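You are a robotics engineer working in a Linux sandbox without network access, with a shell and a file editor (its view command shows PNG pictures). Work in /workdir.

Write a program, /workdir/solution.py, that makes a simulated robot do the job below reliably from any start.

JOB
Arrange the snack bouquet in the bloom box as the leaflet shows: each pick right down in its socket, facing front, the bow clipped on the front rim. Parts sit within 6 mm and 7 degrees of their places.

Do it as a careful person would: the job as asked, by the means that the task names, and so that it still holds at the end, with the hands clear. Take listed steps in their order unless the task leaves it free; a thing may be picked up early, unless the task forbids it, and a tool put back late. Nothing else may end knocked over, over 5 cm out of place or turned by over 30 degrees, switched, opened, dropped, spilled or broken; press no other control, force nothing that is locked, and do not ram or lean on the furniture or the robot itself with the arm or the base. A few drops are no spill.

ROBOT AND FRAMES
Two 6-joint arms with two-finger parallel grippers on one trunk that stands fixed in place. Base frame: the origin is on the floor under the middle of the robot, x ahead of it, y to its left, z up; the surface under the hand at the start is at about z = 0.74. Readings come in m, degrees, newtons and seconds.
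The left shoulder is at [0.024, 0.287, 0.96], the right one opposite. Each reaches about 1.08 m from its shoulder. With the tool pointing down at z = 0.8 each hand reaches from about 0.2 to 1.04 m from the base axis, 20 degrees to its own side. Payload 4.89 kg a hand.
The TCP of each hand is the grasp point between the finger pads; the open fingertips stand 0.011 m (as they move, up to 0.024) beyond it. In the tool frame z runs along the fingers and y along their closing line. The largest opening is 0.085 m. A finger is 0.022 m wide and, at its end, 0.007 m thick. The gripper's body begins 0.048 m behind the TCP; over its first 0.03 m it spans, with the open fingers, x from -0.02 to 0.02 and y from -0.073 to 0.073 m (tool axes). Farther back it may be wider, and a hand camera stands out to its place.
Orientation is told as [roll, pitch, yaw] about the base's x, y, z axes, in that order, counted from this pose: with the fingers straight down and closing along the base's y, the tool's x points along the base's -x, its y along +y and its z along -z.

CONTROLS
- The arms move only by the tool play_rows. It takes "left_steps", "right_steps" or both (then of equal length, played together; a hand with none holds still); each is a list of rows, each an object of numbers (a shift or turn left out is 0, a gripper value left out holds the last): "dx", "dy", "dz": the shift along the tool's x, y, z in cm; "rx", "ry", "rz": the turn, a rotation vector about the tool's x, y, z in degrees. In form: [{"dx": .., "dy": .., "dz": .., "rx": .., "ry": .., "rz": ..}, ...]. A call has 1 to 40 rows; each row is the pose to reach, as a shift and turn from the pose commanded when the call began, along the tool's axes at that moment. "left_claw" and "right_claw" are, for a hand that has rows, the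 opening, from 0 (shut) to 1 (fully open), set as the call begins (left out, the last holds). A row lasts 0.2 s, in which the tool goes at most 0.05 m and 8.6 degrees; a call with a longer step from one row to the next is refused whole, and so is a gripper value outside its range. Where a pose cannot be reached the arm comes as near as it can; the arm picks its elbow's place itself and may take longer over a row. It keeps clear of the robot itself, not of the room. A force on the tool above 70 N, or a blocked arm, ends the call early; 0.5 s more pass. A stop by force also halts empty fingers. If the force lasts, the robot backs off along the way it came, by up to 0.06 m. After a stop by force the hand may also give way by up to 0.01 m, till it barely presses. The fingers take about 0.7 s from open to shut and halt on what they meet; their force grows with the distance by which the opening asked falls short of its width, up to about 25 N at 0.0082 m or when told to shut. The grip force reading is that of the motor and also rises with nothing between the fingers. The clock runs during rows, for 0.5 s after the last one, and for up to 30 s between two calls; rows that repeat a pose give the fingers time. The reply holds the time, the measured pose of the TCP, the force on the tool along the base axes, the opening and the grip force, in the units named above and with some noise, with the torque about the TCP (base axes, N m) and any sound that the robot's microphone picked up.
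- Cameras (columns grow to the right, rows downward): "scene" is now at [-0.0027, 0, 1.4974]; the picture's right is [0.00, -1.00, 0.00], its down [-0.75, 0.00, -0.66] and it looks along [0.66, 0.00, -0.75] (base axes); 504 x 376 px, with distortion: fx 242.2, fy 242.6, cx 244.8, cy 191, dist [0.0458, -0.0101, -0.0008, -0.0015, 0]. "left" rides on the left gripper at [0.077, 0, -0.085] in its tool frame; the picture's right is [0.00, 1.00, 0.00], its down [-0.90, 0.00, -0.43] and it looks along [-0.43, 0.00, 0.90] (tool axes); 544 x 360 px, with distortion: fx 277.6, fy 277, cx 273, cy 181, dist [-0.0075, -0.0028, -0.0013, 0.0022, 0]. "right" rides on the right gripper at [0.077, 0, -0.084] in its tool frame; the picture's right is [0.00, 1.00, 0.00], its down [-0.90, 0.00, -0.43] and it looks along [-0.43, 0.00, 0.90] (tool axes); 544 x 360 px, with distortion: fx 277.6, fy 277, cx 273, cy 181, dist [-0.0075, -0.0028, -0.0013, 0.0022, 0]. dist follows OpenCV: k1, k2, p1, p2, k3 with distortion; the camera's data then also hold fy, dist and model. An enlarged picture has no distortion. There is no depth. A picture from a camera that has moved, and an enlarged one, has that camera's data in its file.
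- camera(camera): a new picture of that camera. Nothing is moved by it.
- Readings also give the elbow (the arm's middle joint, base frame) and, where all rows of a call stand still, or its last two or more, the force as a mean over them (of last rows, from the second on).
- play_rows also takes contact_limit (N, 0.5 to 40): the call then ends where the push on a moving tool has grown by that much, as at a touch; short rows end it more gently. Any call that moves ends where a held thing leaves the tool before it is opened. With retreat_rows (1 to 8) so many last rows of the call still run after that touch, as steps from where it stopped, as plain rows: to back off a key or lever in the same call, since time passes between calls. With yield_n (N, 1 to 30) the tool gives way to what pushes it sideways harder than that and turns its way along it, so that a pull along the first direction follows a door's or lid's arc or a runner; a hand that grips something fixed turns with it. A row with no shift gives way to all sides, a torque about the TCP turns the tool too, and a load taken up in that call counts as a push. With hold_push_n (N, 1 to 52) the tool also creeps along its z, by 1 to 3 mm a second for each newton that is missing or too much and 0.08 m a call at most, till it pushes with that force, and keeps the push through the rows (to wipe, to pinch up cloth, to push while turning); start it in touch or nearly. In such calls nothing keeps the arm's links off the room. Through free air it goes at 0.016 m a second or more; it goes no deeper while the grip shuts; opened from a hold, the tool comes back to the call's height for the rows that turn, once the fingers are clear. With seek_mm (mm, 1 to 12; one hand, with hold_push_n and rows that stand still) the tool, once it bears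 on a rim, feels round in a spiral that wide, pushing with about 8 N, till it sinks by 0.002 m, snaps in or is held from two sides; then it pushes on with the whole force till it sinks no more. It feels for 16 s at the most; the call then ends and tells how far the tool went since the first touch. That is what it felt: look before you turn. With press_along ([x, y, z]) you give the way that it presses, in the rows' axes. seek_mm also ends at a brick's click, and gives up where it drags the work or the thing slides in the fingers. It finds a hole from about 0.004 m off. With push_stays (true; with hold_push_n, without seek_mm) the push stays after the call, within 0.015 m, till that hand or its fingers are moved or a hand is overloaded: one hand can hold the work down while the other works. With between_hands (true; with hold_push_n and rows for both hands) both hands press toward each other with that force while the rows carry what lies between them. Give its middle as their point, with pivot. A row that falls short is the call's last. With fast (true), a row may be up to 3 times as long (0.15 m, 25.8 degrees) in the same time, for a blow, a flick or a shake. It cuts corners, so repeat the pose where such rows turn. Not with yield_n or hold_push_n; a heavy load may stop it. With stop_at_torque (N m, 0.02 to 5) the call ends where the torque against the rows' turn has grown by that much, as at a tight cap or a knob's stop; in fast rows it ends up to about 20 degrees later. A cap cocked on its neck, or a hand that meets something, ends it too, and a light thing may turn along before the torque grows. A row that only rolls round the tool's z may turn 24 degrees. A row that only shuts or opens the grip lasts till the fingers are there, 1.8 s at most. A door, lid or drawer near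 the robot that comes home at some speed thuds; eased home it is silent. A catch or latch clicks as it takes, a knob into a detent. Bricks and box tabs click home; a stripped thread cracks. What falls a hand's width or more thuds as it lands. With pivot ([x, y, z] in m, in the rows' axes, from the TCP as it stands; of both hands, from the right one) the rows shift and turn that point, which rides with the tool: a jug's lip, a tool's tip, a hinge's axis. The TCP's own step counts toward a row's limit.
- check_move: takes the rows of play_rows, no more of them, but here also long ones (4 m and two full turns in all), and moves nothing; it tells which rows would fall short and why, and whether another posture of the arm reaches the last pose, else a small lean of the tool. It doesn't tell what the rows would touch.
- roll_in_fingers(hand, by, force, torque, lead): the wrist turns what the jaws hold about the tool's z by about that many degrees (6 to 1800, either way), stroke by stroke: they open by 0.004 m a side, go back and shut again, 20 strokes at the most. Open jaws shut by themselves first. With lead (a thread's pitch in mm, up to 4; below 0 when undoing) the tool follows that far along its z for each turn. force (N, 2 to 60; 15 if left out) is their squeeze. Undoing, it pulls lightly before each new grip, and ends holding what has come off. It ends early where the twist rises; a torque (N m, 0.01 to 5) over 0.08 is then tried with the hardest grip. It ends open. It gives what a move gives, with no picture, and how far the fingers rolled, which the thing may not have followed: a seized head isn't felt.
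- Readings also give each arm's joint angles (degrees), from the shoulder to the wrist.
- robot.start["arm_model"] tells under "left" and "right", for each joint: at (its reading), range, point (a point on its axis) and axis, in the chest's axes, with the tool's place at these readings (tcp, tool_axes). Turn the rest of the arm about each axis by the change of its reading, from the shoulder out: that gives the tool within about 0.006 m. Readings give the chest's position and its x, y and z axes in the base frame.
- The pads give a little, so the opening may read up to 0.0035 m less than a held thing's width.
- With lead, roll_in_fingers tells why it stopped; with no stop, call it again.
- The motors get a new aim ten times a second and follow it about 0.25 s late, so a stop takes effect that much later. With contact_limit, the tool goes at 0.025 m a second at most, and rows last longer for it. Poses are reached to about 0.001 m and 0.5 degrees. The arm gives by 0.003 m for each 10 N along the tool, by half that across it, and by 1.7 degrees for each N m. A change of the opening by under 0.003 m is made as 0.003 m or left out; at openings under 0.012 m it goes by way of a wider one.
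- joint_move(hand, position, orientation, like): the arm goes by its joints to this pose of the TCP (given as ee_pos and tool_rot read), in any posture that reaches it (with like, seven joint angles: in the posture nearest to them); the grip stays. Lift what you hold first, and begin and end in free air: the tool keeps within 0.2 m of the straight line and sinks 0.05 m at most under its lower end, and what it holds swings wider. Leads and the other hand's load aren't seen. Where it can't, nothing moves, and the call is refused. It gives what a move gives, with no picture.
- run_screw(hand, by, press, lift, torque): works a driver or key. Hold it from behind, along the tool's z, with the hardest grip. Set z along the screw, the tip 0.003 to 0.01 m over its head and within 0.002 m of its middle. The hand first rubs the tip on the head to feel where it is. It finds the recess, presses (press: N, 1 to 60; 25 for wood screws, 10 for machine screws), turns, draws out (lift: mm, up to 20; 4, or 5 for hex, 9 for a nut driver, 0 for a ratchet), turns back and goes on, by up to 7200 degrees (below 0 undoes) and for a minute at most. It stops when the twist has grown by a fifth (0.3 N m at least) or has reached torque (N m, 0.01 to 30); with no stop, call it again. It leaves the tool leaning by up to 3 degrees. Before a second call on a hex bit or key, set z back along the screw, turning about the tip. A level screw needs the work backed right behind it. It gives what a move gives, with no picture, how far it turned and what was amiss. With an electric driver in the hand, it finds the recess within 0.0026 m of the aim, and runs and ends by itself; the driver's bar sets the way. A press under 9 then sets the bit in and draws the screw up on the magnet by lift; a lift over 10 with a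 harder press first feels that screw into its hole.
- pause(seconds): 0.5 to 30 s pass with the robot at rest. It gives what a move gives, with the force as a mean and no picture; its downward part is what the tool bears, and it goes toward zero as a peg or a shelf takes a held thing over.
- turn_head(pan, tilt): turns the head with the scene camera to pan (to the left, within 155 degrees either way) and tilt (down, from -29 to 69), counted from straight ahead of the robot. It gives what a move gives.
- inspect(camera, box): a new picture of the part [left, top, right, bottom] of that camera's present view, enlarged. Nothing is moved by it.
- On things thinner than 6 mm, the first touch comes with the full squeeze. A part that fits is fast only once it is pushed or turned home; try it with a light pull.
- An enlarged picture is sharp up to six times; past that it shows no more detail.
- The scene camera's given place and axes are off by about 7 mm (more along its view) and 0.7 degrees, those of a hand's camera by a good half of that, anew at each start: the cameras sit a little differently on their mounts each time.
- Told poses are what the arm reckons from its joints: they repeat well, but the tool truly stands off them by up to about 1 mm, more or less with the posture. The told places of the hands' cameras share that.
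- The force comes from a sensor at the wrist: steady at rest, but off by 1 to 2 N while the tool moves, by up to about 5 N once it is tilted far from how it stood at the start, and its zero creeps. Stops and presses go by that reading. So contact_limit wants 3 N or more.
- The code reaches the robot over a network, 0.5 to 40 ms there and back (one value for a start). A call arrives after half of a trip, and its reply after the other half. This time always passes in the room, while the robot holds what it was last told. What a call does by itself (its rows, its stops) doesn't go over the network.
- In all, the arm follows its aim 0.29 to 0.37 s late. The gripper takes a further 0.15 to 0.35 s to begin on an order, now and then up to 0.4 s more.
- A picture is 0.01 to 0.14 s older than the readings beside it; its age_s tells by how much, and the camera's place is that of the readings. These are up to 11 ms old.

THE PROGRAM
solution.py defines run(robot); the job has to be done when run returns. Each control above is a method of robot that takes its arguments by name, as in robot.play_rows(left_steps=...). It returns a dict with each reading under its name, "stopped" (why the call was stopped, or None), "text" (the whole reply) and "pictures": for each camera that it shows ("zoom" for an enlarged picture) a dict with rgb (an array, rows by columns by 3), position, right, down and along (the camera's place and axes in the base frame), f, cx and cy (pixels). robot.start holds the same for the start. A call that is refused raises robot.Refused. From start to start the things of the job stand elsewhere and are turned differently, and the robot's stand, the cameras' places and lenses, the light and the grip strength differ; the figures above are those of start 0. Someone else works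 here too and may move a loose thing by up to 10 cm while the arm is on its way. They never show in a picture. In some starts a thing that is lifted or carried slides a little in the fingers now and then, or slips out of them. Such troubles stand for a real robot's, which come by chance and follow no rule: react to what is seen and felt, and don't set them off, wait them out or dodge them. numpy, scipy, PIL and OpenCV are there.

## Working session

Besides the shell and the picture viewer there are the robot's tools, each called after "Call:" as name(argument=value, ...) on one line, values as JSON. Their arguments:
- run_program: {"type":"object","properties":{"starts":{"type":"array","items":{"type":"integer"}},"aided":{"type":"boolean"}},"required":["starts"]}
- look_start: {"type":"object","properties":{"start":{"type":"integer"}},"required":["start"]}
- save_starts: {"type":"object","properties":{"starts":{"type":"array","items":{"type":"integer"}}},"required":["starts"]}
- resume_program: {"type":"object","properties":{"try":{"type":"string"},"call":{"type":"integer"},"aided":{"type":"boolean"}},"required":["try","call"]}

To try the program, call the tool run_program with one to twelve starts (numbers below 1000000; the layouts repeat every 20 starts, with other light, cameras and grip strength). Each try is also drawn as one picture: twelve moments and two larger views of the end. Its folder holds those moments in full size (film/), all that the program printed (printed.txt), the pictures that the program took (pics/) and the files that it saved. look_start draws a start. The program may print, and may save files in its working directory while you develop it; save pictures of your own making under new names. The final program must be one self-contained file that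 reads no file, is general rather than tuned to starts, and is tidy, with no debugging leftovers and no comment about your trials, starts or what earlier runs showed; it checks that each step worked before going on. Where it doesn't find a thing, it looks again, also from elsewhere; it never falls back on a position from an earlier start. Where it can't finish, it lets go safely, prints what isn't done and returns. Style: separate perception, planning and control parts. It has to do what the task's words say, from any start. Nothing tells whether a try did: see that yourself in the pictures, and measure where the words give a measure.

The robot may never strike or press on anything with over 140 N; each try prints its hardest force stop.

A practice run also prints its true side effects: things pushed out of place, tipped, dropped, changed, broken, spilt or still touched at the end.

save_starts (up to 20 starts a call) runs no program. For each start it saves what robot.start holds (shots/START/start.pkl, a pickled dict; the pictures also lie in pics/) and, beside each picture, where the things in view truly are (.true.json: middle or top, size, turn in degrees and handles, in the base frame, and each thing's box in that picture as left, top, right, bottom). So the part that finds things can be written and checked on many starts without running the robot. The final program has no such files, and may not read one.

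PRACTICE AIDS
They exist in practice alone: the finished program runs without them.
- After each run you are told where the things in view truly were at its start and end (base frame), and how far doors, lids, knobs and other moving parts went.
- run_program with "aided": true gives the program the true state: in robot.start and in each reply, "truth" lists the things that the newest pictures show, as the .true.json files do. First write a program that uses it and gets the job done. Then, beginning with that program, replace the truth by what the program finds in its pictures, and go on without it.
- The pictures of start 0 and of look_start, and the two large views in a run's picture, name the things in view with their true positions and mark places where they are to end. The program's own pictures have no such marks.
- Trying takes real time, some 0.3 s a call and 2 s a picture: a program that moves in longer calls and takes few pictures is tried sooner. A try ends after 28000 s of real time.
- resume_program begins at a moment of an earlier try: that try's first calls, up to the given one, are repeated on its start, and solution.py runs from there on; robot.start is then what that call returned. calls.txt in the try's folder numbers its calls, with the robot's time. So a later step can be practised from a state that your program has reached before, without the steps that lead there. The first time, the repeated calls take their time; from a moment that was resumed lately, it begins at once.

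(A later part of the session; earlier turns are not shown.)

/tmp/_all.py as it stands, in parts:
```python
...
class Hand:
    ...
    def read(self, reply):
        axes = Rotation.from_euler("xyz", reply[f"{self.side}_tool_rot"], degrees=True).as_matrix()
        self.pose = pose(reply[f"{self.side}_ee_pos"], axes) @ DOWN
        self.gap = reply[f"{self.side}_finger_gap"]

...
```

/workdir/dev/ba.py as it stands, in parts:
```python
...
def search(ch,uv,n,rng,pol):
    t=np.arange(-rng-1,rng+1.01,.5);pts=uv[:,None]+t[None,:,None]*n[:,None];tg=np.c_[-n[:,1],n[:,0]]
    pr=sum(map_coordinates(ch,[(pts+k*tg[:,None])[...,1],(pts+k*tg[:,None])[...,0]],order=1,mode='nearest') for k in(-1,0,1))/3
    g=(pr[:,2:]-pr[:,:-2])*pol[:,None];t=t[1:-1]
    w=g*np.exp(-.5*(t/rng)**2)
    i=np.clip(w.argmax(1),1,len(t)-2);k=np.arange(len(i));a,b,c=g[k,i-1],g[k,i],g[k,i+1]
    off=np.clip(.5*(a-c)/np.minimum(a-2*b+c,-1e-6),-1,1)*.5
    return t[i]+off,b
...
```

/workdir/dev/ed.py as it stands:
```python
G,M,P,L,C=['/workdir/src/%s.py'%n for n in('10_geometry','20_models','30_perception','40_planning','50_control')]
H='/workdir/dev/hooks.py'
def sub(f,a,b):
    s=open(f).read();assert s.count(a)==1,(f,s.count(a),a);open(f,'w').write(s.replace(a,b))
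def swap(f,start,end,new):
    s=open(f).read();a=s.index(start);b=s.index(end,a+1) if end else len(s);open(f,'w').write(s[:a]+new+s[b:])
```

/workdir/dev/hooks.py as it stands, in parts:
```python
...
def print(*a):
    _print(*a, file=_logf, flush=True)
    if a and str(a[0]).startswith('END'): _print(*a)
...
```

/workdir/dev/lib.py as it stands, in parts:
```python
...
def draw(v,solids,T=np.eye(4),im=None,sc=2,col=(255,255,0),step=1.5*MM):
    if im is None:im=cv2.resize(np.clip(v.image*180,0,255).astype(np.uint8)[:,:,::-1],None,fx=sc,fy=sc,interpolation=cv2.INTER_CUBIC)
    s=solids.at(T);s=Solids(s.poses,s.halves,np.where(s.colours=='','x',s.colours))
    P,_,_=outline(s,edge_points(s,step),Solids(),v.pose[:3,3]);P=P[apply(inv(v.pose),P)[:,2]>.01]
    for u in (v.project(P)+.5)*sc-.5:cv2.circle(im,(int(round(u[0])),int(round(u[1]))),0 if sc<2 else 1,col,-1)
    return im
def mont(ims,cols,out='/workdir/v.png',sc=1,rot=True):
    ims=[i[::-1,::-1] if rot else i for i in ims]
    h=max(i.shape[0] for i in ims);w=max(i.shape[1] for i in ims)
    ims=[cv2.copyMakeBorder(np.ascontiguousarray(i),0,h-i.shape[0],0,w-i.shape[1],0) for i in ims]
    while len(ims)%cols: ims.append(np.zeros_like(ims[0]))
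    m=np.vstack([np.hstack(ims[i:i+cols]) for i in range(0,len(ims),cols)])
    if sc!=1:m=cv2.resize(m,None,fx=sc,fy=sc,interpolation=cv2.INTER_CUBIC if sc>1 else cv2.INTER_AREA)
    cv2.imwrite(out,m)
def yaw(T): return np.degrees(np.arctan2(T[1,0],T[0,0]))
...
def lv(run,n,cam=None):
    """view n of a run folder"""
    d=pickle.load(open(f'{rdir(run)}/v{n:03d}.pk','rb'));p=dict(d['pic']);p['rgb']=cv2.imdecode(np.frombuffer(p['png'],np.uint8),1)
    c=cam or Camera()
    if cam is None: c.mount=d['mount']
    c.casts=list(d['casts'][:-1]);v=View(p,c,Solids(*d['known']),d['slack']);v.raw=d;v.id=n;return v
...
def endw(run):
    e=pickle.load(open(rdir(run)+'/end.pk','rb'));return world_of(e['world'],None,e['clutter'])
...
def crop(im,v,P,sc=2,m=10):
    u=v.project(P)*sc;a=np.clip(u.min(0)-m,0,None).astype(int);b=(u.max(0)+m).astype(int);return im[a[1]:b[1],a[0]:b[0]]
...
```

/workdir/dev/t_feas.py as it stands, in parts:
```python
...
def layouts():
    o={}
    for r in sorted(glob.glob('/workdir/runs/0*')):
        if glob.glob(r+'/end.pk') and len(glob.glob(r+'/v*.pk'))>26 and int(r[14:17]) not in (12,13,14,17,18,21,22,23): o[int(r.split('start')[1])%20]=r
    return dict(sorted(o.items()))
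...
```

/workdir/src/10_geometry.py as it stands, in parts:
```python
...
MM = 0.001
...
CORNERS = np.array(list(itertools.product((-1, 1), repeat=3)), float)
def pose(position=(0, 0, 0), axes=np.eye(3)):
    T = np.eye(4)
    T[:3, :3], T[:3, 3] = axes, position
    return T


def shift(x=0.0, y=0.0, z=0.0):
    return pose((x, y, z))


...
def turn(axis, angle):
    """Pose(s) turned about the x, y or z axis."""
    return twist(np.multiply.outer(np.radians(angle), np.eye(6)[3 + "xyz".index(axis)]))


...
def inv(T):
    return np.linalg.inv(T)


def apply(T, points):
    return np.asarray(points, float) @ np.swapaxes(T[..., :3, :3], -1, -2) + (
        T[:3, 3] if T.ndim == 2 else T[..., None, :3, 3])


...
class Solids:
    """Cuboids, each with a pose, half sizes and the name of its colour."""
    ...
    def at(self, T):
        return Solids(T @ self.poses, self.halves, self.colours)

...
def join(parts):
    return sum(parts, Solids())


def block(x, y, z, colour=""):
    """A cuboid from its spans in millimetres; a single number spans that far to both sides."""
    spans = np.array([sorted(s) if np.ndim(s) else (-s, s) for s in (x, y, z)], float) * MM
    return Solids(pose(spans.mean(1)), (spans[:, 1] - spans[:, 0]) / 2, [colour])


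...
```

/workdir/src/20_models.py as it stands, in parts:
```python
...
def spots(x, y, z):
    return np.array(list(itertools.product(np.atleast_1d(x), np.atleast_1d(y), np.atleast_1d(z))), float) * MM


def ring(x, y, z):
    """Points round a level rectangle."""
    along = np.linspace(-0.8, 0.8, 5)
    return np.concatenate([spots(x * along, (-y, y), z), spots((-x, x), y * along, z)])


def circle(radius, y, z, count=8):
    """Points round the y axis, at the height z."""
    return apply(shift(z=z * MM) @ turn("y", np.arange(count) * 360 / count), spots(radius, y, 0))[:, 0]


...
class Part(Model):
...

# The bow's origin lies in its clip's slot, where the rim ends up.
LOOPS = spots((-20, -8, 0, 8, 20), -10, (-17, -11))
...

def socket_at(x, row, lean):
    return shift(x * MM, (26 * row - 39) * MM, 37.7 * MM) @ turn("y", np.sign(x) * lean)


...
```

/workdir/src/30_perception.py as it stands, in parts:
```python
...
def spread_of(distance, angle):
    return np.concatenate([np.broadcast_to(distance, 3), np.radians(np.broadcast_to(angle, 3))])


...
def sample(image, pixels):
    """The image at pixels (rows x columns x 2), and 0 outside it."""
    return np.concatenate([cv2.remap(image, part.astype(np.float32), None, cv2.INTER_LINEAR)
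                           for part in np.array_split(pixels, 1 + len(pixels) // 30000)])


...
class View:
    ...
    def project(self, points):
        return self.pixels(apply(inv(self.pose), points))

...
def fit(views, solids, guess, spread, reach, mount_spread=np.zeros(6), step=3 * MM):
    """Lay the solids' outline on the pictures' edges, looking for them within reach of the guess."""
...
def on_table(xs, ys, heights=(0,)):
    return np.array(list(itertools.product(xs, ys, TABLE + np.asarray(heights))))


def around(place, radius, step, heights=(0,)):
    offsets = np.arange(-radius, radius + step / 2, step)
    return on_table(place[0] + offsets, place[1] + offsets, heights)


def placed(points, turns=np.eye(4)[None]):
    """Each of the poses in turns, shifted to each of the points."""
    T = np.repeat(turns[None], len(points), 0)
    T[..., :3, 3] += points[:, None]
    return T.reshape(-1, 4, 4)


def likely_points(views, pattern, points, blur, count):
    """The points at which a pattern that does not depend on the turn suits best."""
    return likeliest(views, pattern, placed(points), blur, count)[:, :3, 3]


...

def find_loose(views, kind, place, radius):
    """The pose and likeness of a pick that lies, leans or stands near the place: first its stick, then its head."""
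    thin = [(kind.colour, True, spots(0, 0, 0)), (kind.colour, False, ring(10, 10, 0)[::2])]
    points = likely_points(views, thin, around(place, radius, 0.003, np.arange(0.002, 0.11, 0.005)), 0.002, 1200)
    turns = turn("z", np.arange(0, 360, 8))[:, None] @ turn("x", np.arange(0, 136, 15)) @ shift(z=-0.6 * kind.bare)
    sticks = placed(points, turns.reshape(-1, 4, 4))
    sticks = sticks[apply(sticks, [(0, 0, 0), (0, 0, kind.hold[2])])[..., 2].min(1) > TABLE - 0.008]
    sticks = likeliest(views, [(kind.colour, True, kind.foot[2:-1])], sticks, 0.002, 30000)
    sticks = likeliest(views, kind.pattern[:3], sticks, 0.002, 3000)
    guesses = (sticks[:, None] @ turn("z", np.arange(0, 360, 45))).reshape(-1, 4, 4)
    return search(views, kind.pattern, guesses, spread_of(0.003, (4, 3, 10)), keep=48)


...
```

```bash
cd /workdir && grep -A8 DROP runs/024_start20/log.txt | cut -c1-140; grep -A5 DROP runs/024_start36/log.txt | cut -c1-140; cat > /tmp/v1.py <<'E'
exec(open('/workdir/dev/lib.py').read())
ims=[]
for s in (11,2,3,34,5,7,8,9):
    r=f'/workdir/runs/024_start{s}';n=len(glob.glob(r+'/v*.pk'))
    for k in (n-4,n-3,n-2,n-1,n):
        v=lv(r,k);c=[t for t in v.raw['truth'] if 'bow' in t['name']]
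        if k==n: print(s,c)
        if c: C=np.array(c[0]['centre'])
        im=np.clip(v.image*180,0,255).astype(np.uint8)[:,:,::-1];u=v.project(C[None])[0];w=int(.045*v.f/np.linalg.norm(C-v.pose[:3,3]))
        ims.append(cv2.resize(cv2.getRectSubPix(im,(2*w,int(1.5*w)),tuple(map(float,u))),(240,180),interpolation=cv2.INTER_AREA))
mont(ims,5)
E
python3 /tmp/v1.py
```

```text
  157 c66    DROP bow <[519. -81. 906.] 53>
  158 c67    SOUND thud, thud, thud, thud
  158 c67    EXC in set_in Trouble injected drop
  158 c67   EXC in fill Trouble injected drop
Trouble: injected drop.
  161 c68  closed right 0.0 19.5 [-0.2, -0.3, -0.6]
  161 c68  lose bow
  161 c68  recover bow
  161 c68   hunt bow
  153 c70    DROP bow <[401. -56. 846.] -30>
  155 c71    SOUND thud, thud
  155 c71    EXC in set_in Trouble injected drop
  155 c71   EXC in fill Trouble injected drop
Trouble: injected drop.
  157 c72  closed right 0.0 24.3 [-0.5, 0.9, -0.8]
11 [{'name': 'clip-on bow', 'centre': [0.391, -0.165, 0.75], 'size': [0.057, 0.021, 0.033], 'yaw': 125.0, 'tilt': 100, 'foot_top_z': [0.734, 0.765]}]
2 [{'name': 'clip-on bow', 'centre': [0.519, -0.16, 0.75], 'size': [0.057, 0.021, 0.033], 'yaw': -97.0, 'tilt': 100, 'foot_top_z': [0.734, 0.765]}]
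3 [{'name': 'clip-on bow', 'centre': [0.66, -0.192, 0.75], 'size': [0.057, 0.021, 0.033], 'yaw': 36.0, 'tilt': 100, 'foot_top_z': [0.734, 0.765]}]
34 [{'name': 'clip-on bow', 'centre': [0.634, -0.153, 0.75], 'size': [0.057, 0.021, 0.033], 'yaw': 171.0, 'tilt': 100, 'foot_top_z': [0.734, 0.765]}]
5 [{'name': 'clip-on bow', 'centre': [0.414, 0.093, 0.751], 'size': [0.057, 0.021, 0.033], 'yaw': -139.0, 'tilt': 57, 'foot_top_z': [0.733, 0.768]}]
7 [{'name': 'clip-on bow', 'centre': [0.544, -0.053, 0.75], 'size': [0.057, 0.021, 0.033], 'yaw': -98.0, 'tilt': 100, 'foot_top_z': [0.734, 0.765]}]
8 [{'name': 'clip-on bow', 'centre': [0.546, -0.175, 0.75], 'size': [0.057, 0.021, 0.033], 'yaw': 63.0, 'tilt': 90, 'foot_top_z': [0.74, 0.761]}]
9 [{'name': 'clip-on bow', 'centre': [0.528, -0.15, 0.75], 'size': [0.057, 0.021, 0.033], 'yaw': 83.0, 'tilt': 100, 'foot_top_z': [0.734, 0.765]}]
```

View /workdir/v.png

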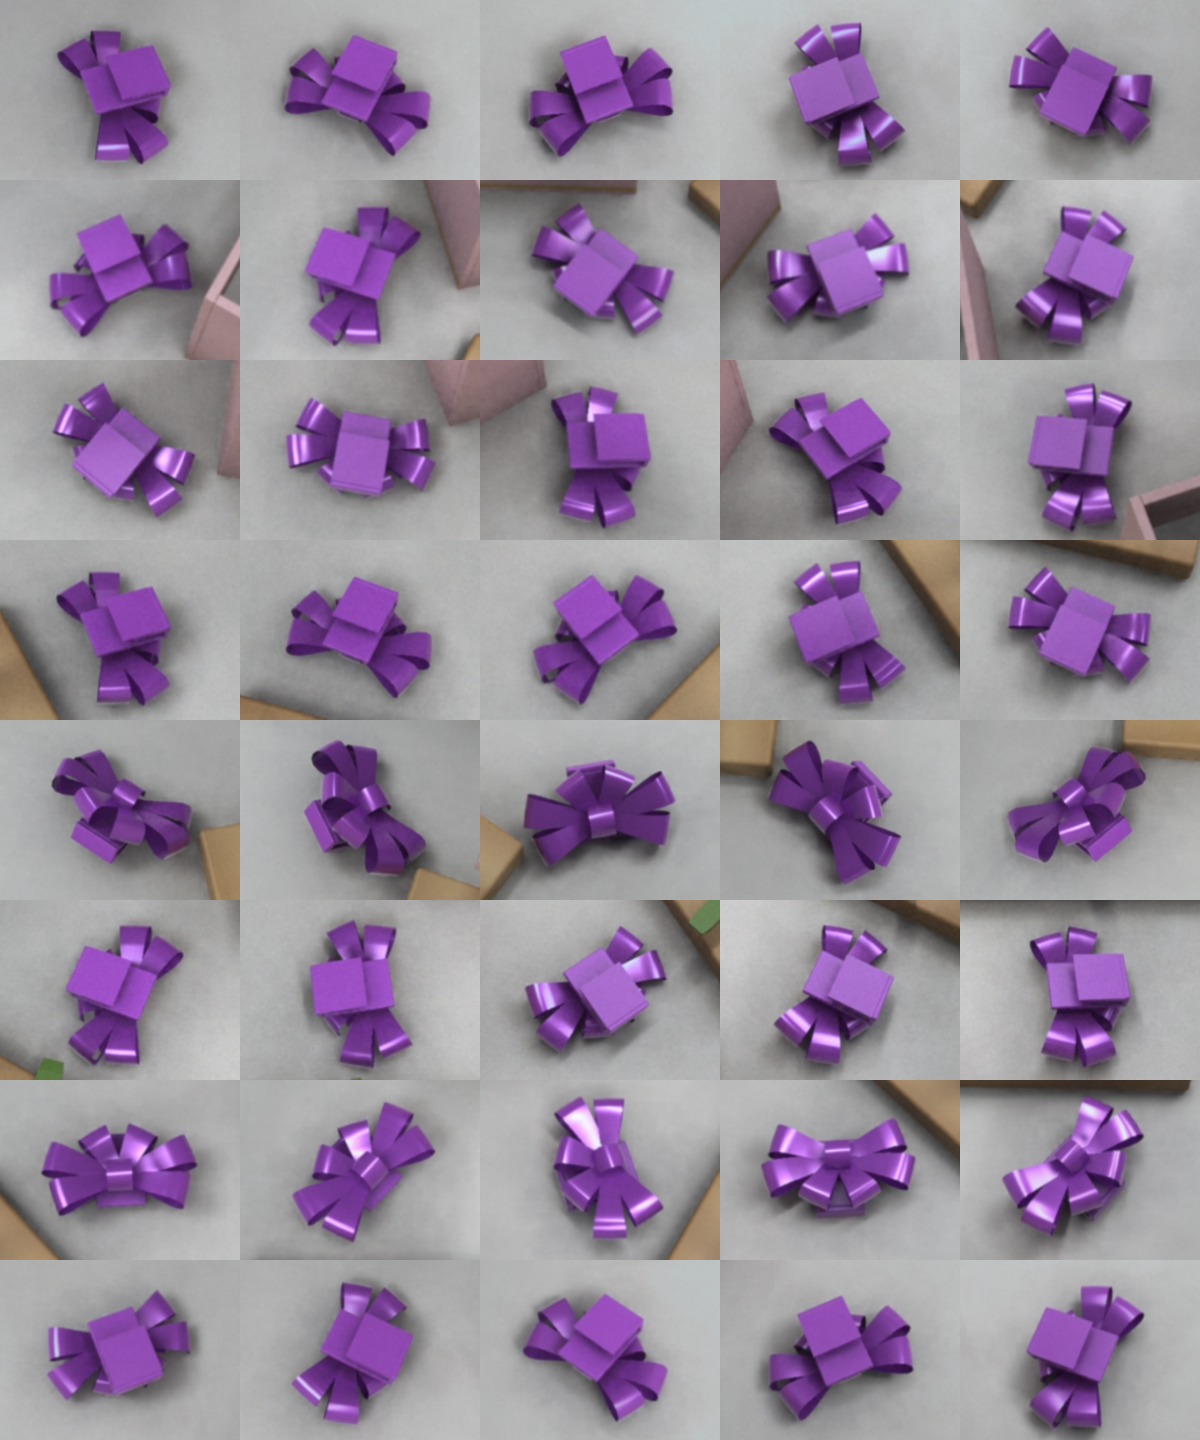

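View /workdir/start0/pics/000_scene.png

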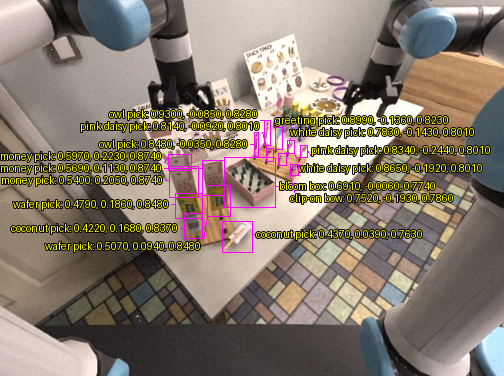

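```bash
cd /workdir && cp -r /tmp/src_bak2 dev/src_run020 2>/dev/null; cat > /tmp/v2.py <<'E'
exec(open('/workdir/dev/lib.py').read())
ims=[];R={}
for r in sorted(glob.glob('/workdir/runs/0*')):
    if glob.glob(r+'/end.pk') and glob.glob(r+'/v025.pk') and int(r[14:17]) not in (12,13,14,17,18,21,22,23): R[int(r.split('start')[1])%20]=r
print(sorted(R))
for s,r in sorted(R.items()):
    v=lv(r,1);W=endw(r)
    xs,ys=np.arange(1.3,.15,-.004),np.arange(.7,-.7,-.004)
    P=on_table(xs,ys).reshape(len(xs),len(ys),3)
    im=np.ascontiguousarray(np.clip(sample(v.image,v.project(P.reshape(-1,3)).reshape(len(xs),len(ys),2))*180,0,255).astype(np.uint8)[:,:,::-1])
    for k,b in enumerate(W.bare): cv2.circle(im,(int((.7-b[1])/.004),int((1.3-b[0])/.004)),2,(0,0,255) if k<3 else (255,0,0),-1)
    cv2.putText(im,str(s),(5,20),0,.7,(0,255,255),2);ims.append(im)
mont(ims,4,rot=False)
E
python3 /tmp/v2.py
```

```text
[0, 1, 2, 3, 5, 7, 8, 9, 11, 12, 14, 15, 16]
```

View /workdir/v.png

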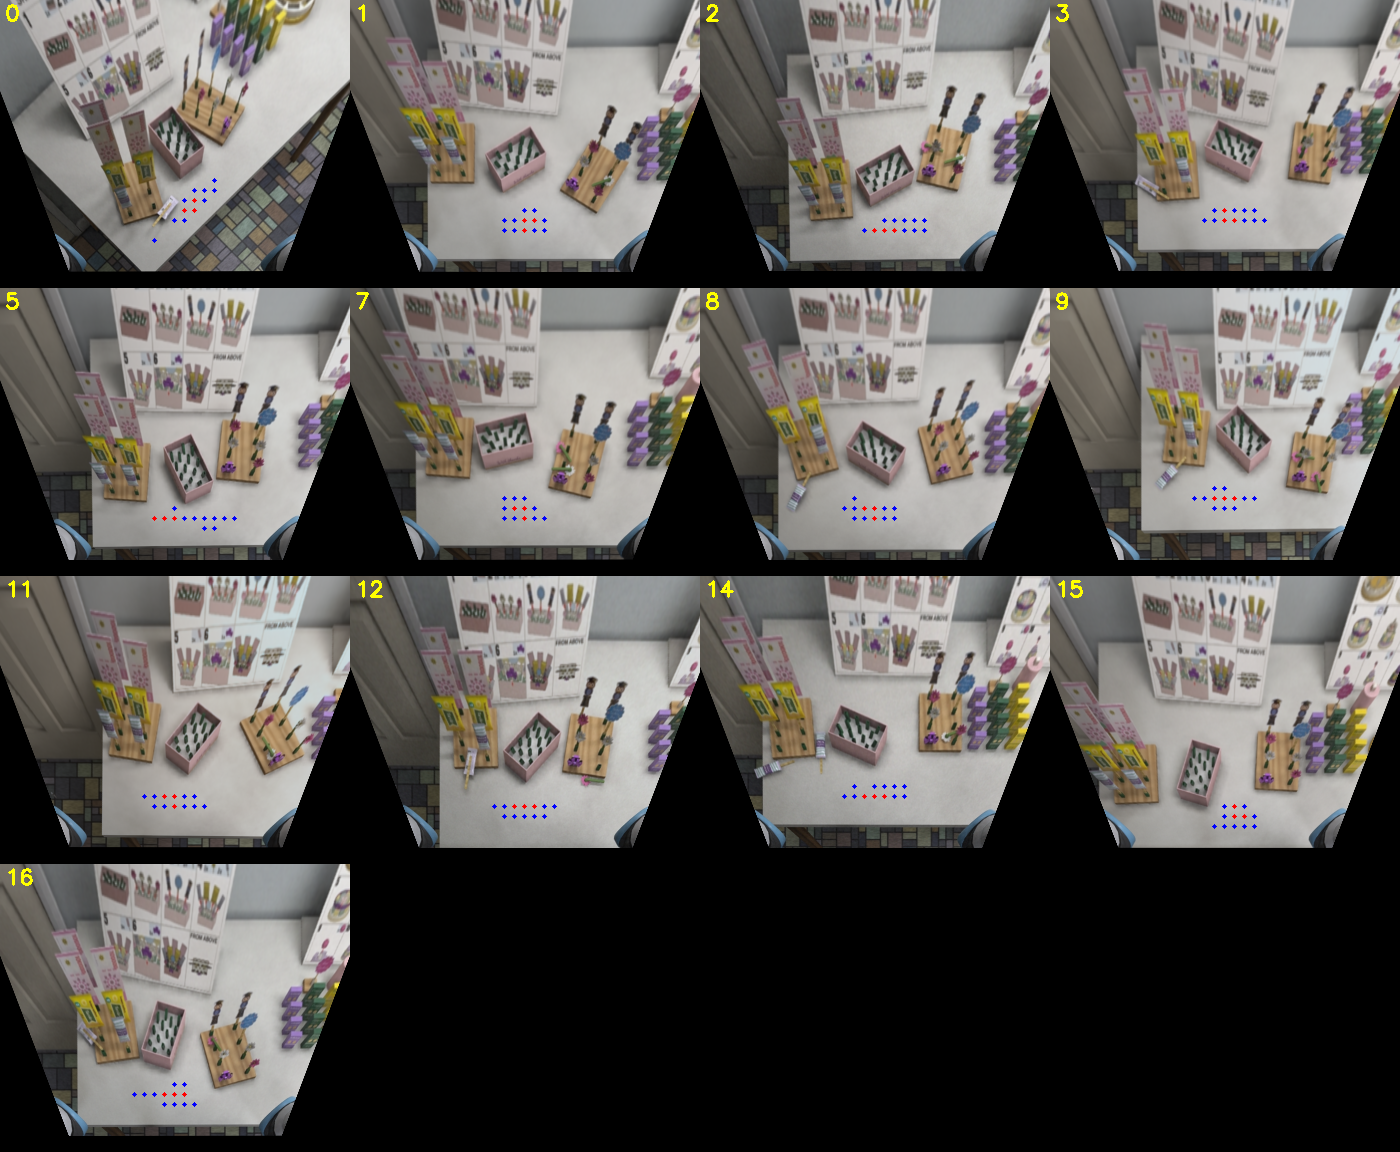

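```bash
cd /workdir && cat > /tmp/e6.py <<'E'
import sys;sys.path.insert(0,'/workdir/dev')
from ed import *
swap(M,"# The bow's origin","\n\ndef socket_at",'''
def make_bow():
    """The bow's origin lies in its clip's slot, where the rim ends up."""
    loops = [(shift(z=-17 * MM) @ turn("y", side * angle), length)
             for angle, length in ((27, 18), (72, 28), (108, 26)) for side in (-1, 1)]
    solids = (block(9, (-3.5, -1.8), (-26, 0), "clip") + block(9, (1.8, 3.7), (-16, 0), "clip")
              + block(9, (-3.5, 3.7), (0, 2.2), "clip") + join(block(5, (-14, -5.3), (0, length)).at(T) for T, length in loops))
    ends, beyond = (np.vstack([apply(T, spots((-3, 3), -10, length + more)) for T, length in loops]) for more in (-2.5, 4))
    pattern = [("clip", True, ends), ("clip", True, spots((-8, 8), 2.7, (-15, 1.2))), ("clip", True, spots((-8, 8), -2.6, (-25, 1.2))),
               ("clip", False, beyond[4:]), ("clip", False, np.vstack([spots((-7, 7), 8, 6), spots((-20, 20), -9, 3), spots(0, -9, -31)])),
               (("edge", "clip"), True, circle(5, -15, -17)), (("yellow", "edge"), False, spots((-4, 4), 3.7, (-10, -5)))]
    head = spots((-20, -8, 0, 8, 20), -10, (-17, -11))
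    return Part("bow", solids, pattern, head, spots((-8, 8), (-2, 3), (-16, -8, 0)), [("clip", True, head)],
                np.array([0, -4, -19]) * MM, 55 * MM, 72 * MM,
                (shift(0, -0.02, 0.021), shift(0, 0.0007, 0.02), shift(0, 0.0007, 0.004)))


BOW = make_bow()
''')
sub(P,'''def find_loose(views, kind, place, radius):
''','''def find_bow(views, place, radius):
    """The pose and likeness of the bow near the place, whichever way up it lies."""
    blob = [("clip", True, spots((-4, 4), (-4, 4), (-3, 3))), ("clip", False, ring(36, 36, 0))]
    points = likely_points(views, blob, around(place, radius, 0.004, np.arange(0.01, 0.13, 0.006)), 0.005, 40)
    turns = (turn("z", np.arange(0, 360, 15))[:, None] @ turn("y", np.arange(-60, 91, 30))).reshape(-1, 1, 4, 4)
    found = [search(views, BOW.pattern, placed(points, (turns @ turn("x", tilts) @ shift(0, 0.007, 0.015)).reshape(-1, 4, 4)),
                    spread_of(0.002, 8), keep=48) for tilts in np.arange(-170, 180, 20).reshape(2, -1)]
    return max(found, key=lambda each: each[1])


def find_loose(views, kind, place, radius):
''')
E
python3 /tmp/e6.py; cat > dev/t_bow.py <<'E'
exec(open('/workdir/dev/lib.py').read())
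ims=[]
for s in (11,2,3,34,5,7,8,9):
    r=f'/workdir/runs/024_start{s}';n=len(glob.glob(r+'/v*.pk'))
    for ks,rad in (((n-7,n-6,n-5),.17),((n-4,n-2,n),.08),((n-3,n-2,n-1),.08)):
        V=[lv(r,k) for k in ks];c=[t for v in V for t in v.raw['truth'] if 'bow' in t['name']][0];C=np.array(c['centre'])
        t=time.time();T,sc=find_bow(V,C+(.02,-.01,0),rad);t=time.time()-t
        S=Solids(BOW.solids.poses,BOW.solids.halves,['clip']*len(BOW.solids));F=fit(V,S,T,spread_of(.003,(6,4,4)),.003,step=MM)
        def rep(T): return '%s yaw %4.0f tilt %3.0f up %d'%(((apply(inv(T),C))*1000).round(1),(yaw(T)-c['yaw']+180)%360-180,np.degrees(np.arccos(T[2,2]))-c['tilt'],T[2,1]<0)
        print(s,'%.2f %.0fs'%(sc,t),rep(T),'| %.2f'%F.share,rep(F.pose),flush=True)
    for v in V[:2]:
        im=draw(v,BOW.solids,F.pose,col=(0,255,255),sc=3);im=crop(im,v,C+CORNERS*.026,sc=3,m=0);ims.append(cv2.resize(im,(300,300*im.shape[0]//im.shape[1]),interpolation=cv2.INTER_AREA))
mont(ims,4)
E
python3 dev/t_bow.py
```

```text
11 0.44 2s [  0.2  -6.8 -10.9] yaw -177 tilt -53 up 1 | 0.68 [  0.1  -9.2 -10.4] yaw -179 tilt -59 up 1
11 0.63 1s [ -0.2  -6.4 -13.8] yaw    0 tilt  -9 up 0 | 0.52 [ -0.5  -3.1 -13.9] yaw    0 tilt  -3 up 0
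11 0.63 1s [  0.3  -6.6 -13.9] yaw    1 tilt -10 up 0 | 0.59 [ -0.2  -0.7 -15.2] yaw   -0 tilt  -3 up 0
2 0.47 2s [ -0.2  -7.9 -11.1] yaw -179 tilt -49 up 1 | 0.73 [ -0.2 -11.7  -9.6] yaw -179 tilt -56 up 1
2 0.62 1s [ -0.   -6.6 -14.1] yaw    1 tilt  -5 up 0 | 0.58 [ -0.6  -1.4 -14.6] yaw    1 tilt  -1 up 0
2 0.61 1s [ -0.   -6.3 -13.7] yaw    2 tilt  -3 up 0 | 0.56 [  0.   -1.3 -13.8] yaw    1 tilt  -1 up 0
3 0.43 2s [  0.3  -5.  -12.2] yaw -175 tilt -50 up 1 | 0.68 [ -0.2  -9.7 -10.6] yaw -177 tilt -59 up 1
3 0.63 2s [ -0.1  -5.4 -13.8] yaw    0 tilt  -4 up 0 | 0.57 [ -0.4  -2.7 -14.1] yaw    0 tilt   0 up 0
3 0.59 1s [ -0.3  -7.1 -13.9] yaw    1 tilt  -5 up 0 | 0.53 [ -2.1  -2.  -14.6] yaw    1 tilt   0 up 0
34 0.41 2s [ -0.3  -3.8 -12.2] yaw -173 tilt -48 up 1 | 0.66 [ -1.2  -6.4 -10.9] yaw -174 tilt -50 up 1
34 0.51 2s [  0.4  -6.4 -13.5] yaw   -1 tilt  -9 up 0 | 0.53 [  0.   -2.7 -13.9] yaw   -0 tilt  -2 up 0
34 0.51 2s [  0.3  -5.3 -13.9] yaw    1 tilt -10 up 0 | 0.59 [  0.8  -0.  -15.3] yaw    0 tilt  -2 up 0
5 0.54 2s [  0.6  -7.6 -11.4] yaw   -1 tilt  -5 up 1 | 0.79 [  1.3  -8.9 -12. ] yaw   -1 tilt  -6 up 1
5 0.66 1s [  0.2  -6.9 -13.2] yaw    0 tilt  -4 up 1 | 0.58 [  0.2  -9.5 -11.5] yaw   -0 tilt  -3 up 1
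5 0.66 2s [  0.5  -5.6 -14.3] yaw    0 tilt   3 up 1 | 0.56 [ -0.2 -11.6 -11.5] yaw    1 tilt  -2 up 1
7 0.43 2s [  0.6  -3.8 -13.8] yaw -174 tilt -48 up 1 | 0.67 [  0.2  -6.  -12.8] yaw -173 tilt -51 up 1
7 0.60 1s [  0.1  -7.6 -13.6] yaw   -0 tilt  -1 up 0 | 0.52 [ -0.7  -3.  -14.3] yaw   -0 tilt  -1 up 0
7 0.61 1s [  0.1  -6.9 -13.3] yaw   -0 tilt   1 up 0 | 0.61 [ -0.3  -4.  -13.8] yaw    0 tilt  -3 up 0
8 0.38 2s [  0.4  -4.5 -11.1] yaw   -5 tilt -43 up 1 | 0.56 [ -0.1  -7.8 -11.5] yaw   -3 tilt -40 up 1
8 0.58 1s [ -0.3  -3.  -12.5] yaw   -0 tilt -14 up 1 | 0.55 [ -0.3 -11.1 -13.4] yaw   -0 tilt   1 up 1
8 0.63 1s [ -0.5  -4.5 -12.9] yaw    0 tilt  -3 up 1 | 0.52 [ -1.4  -9.8 -13.1] yaw    0 tilt   1 up 1
9 0.47 2s [  0.6  -6.4 -11.3] yaw -178 tilt -50 up 1 | 0.64 [  0.4 -10.  -10.4] yaw -179 tilt -56 up 1
9 0.64 1s [ -0.1  -7.3 -13.7] yaw   -0 tilt  -8 up 0 | 0.57 [ -1.1  -2.3 -14. ] yaw   -1 tilt  -2 up 0
9 0.65 1s [ -0.7  -6.1 -13.9] yaw   -1 tilt -10 up 0 | 0.57 [ -2.4  -0.6 -15.3] yaw   -1 tilt  -1 up 0
```

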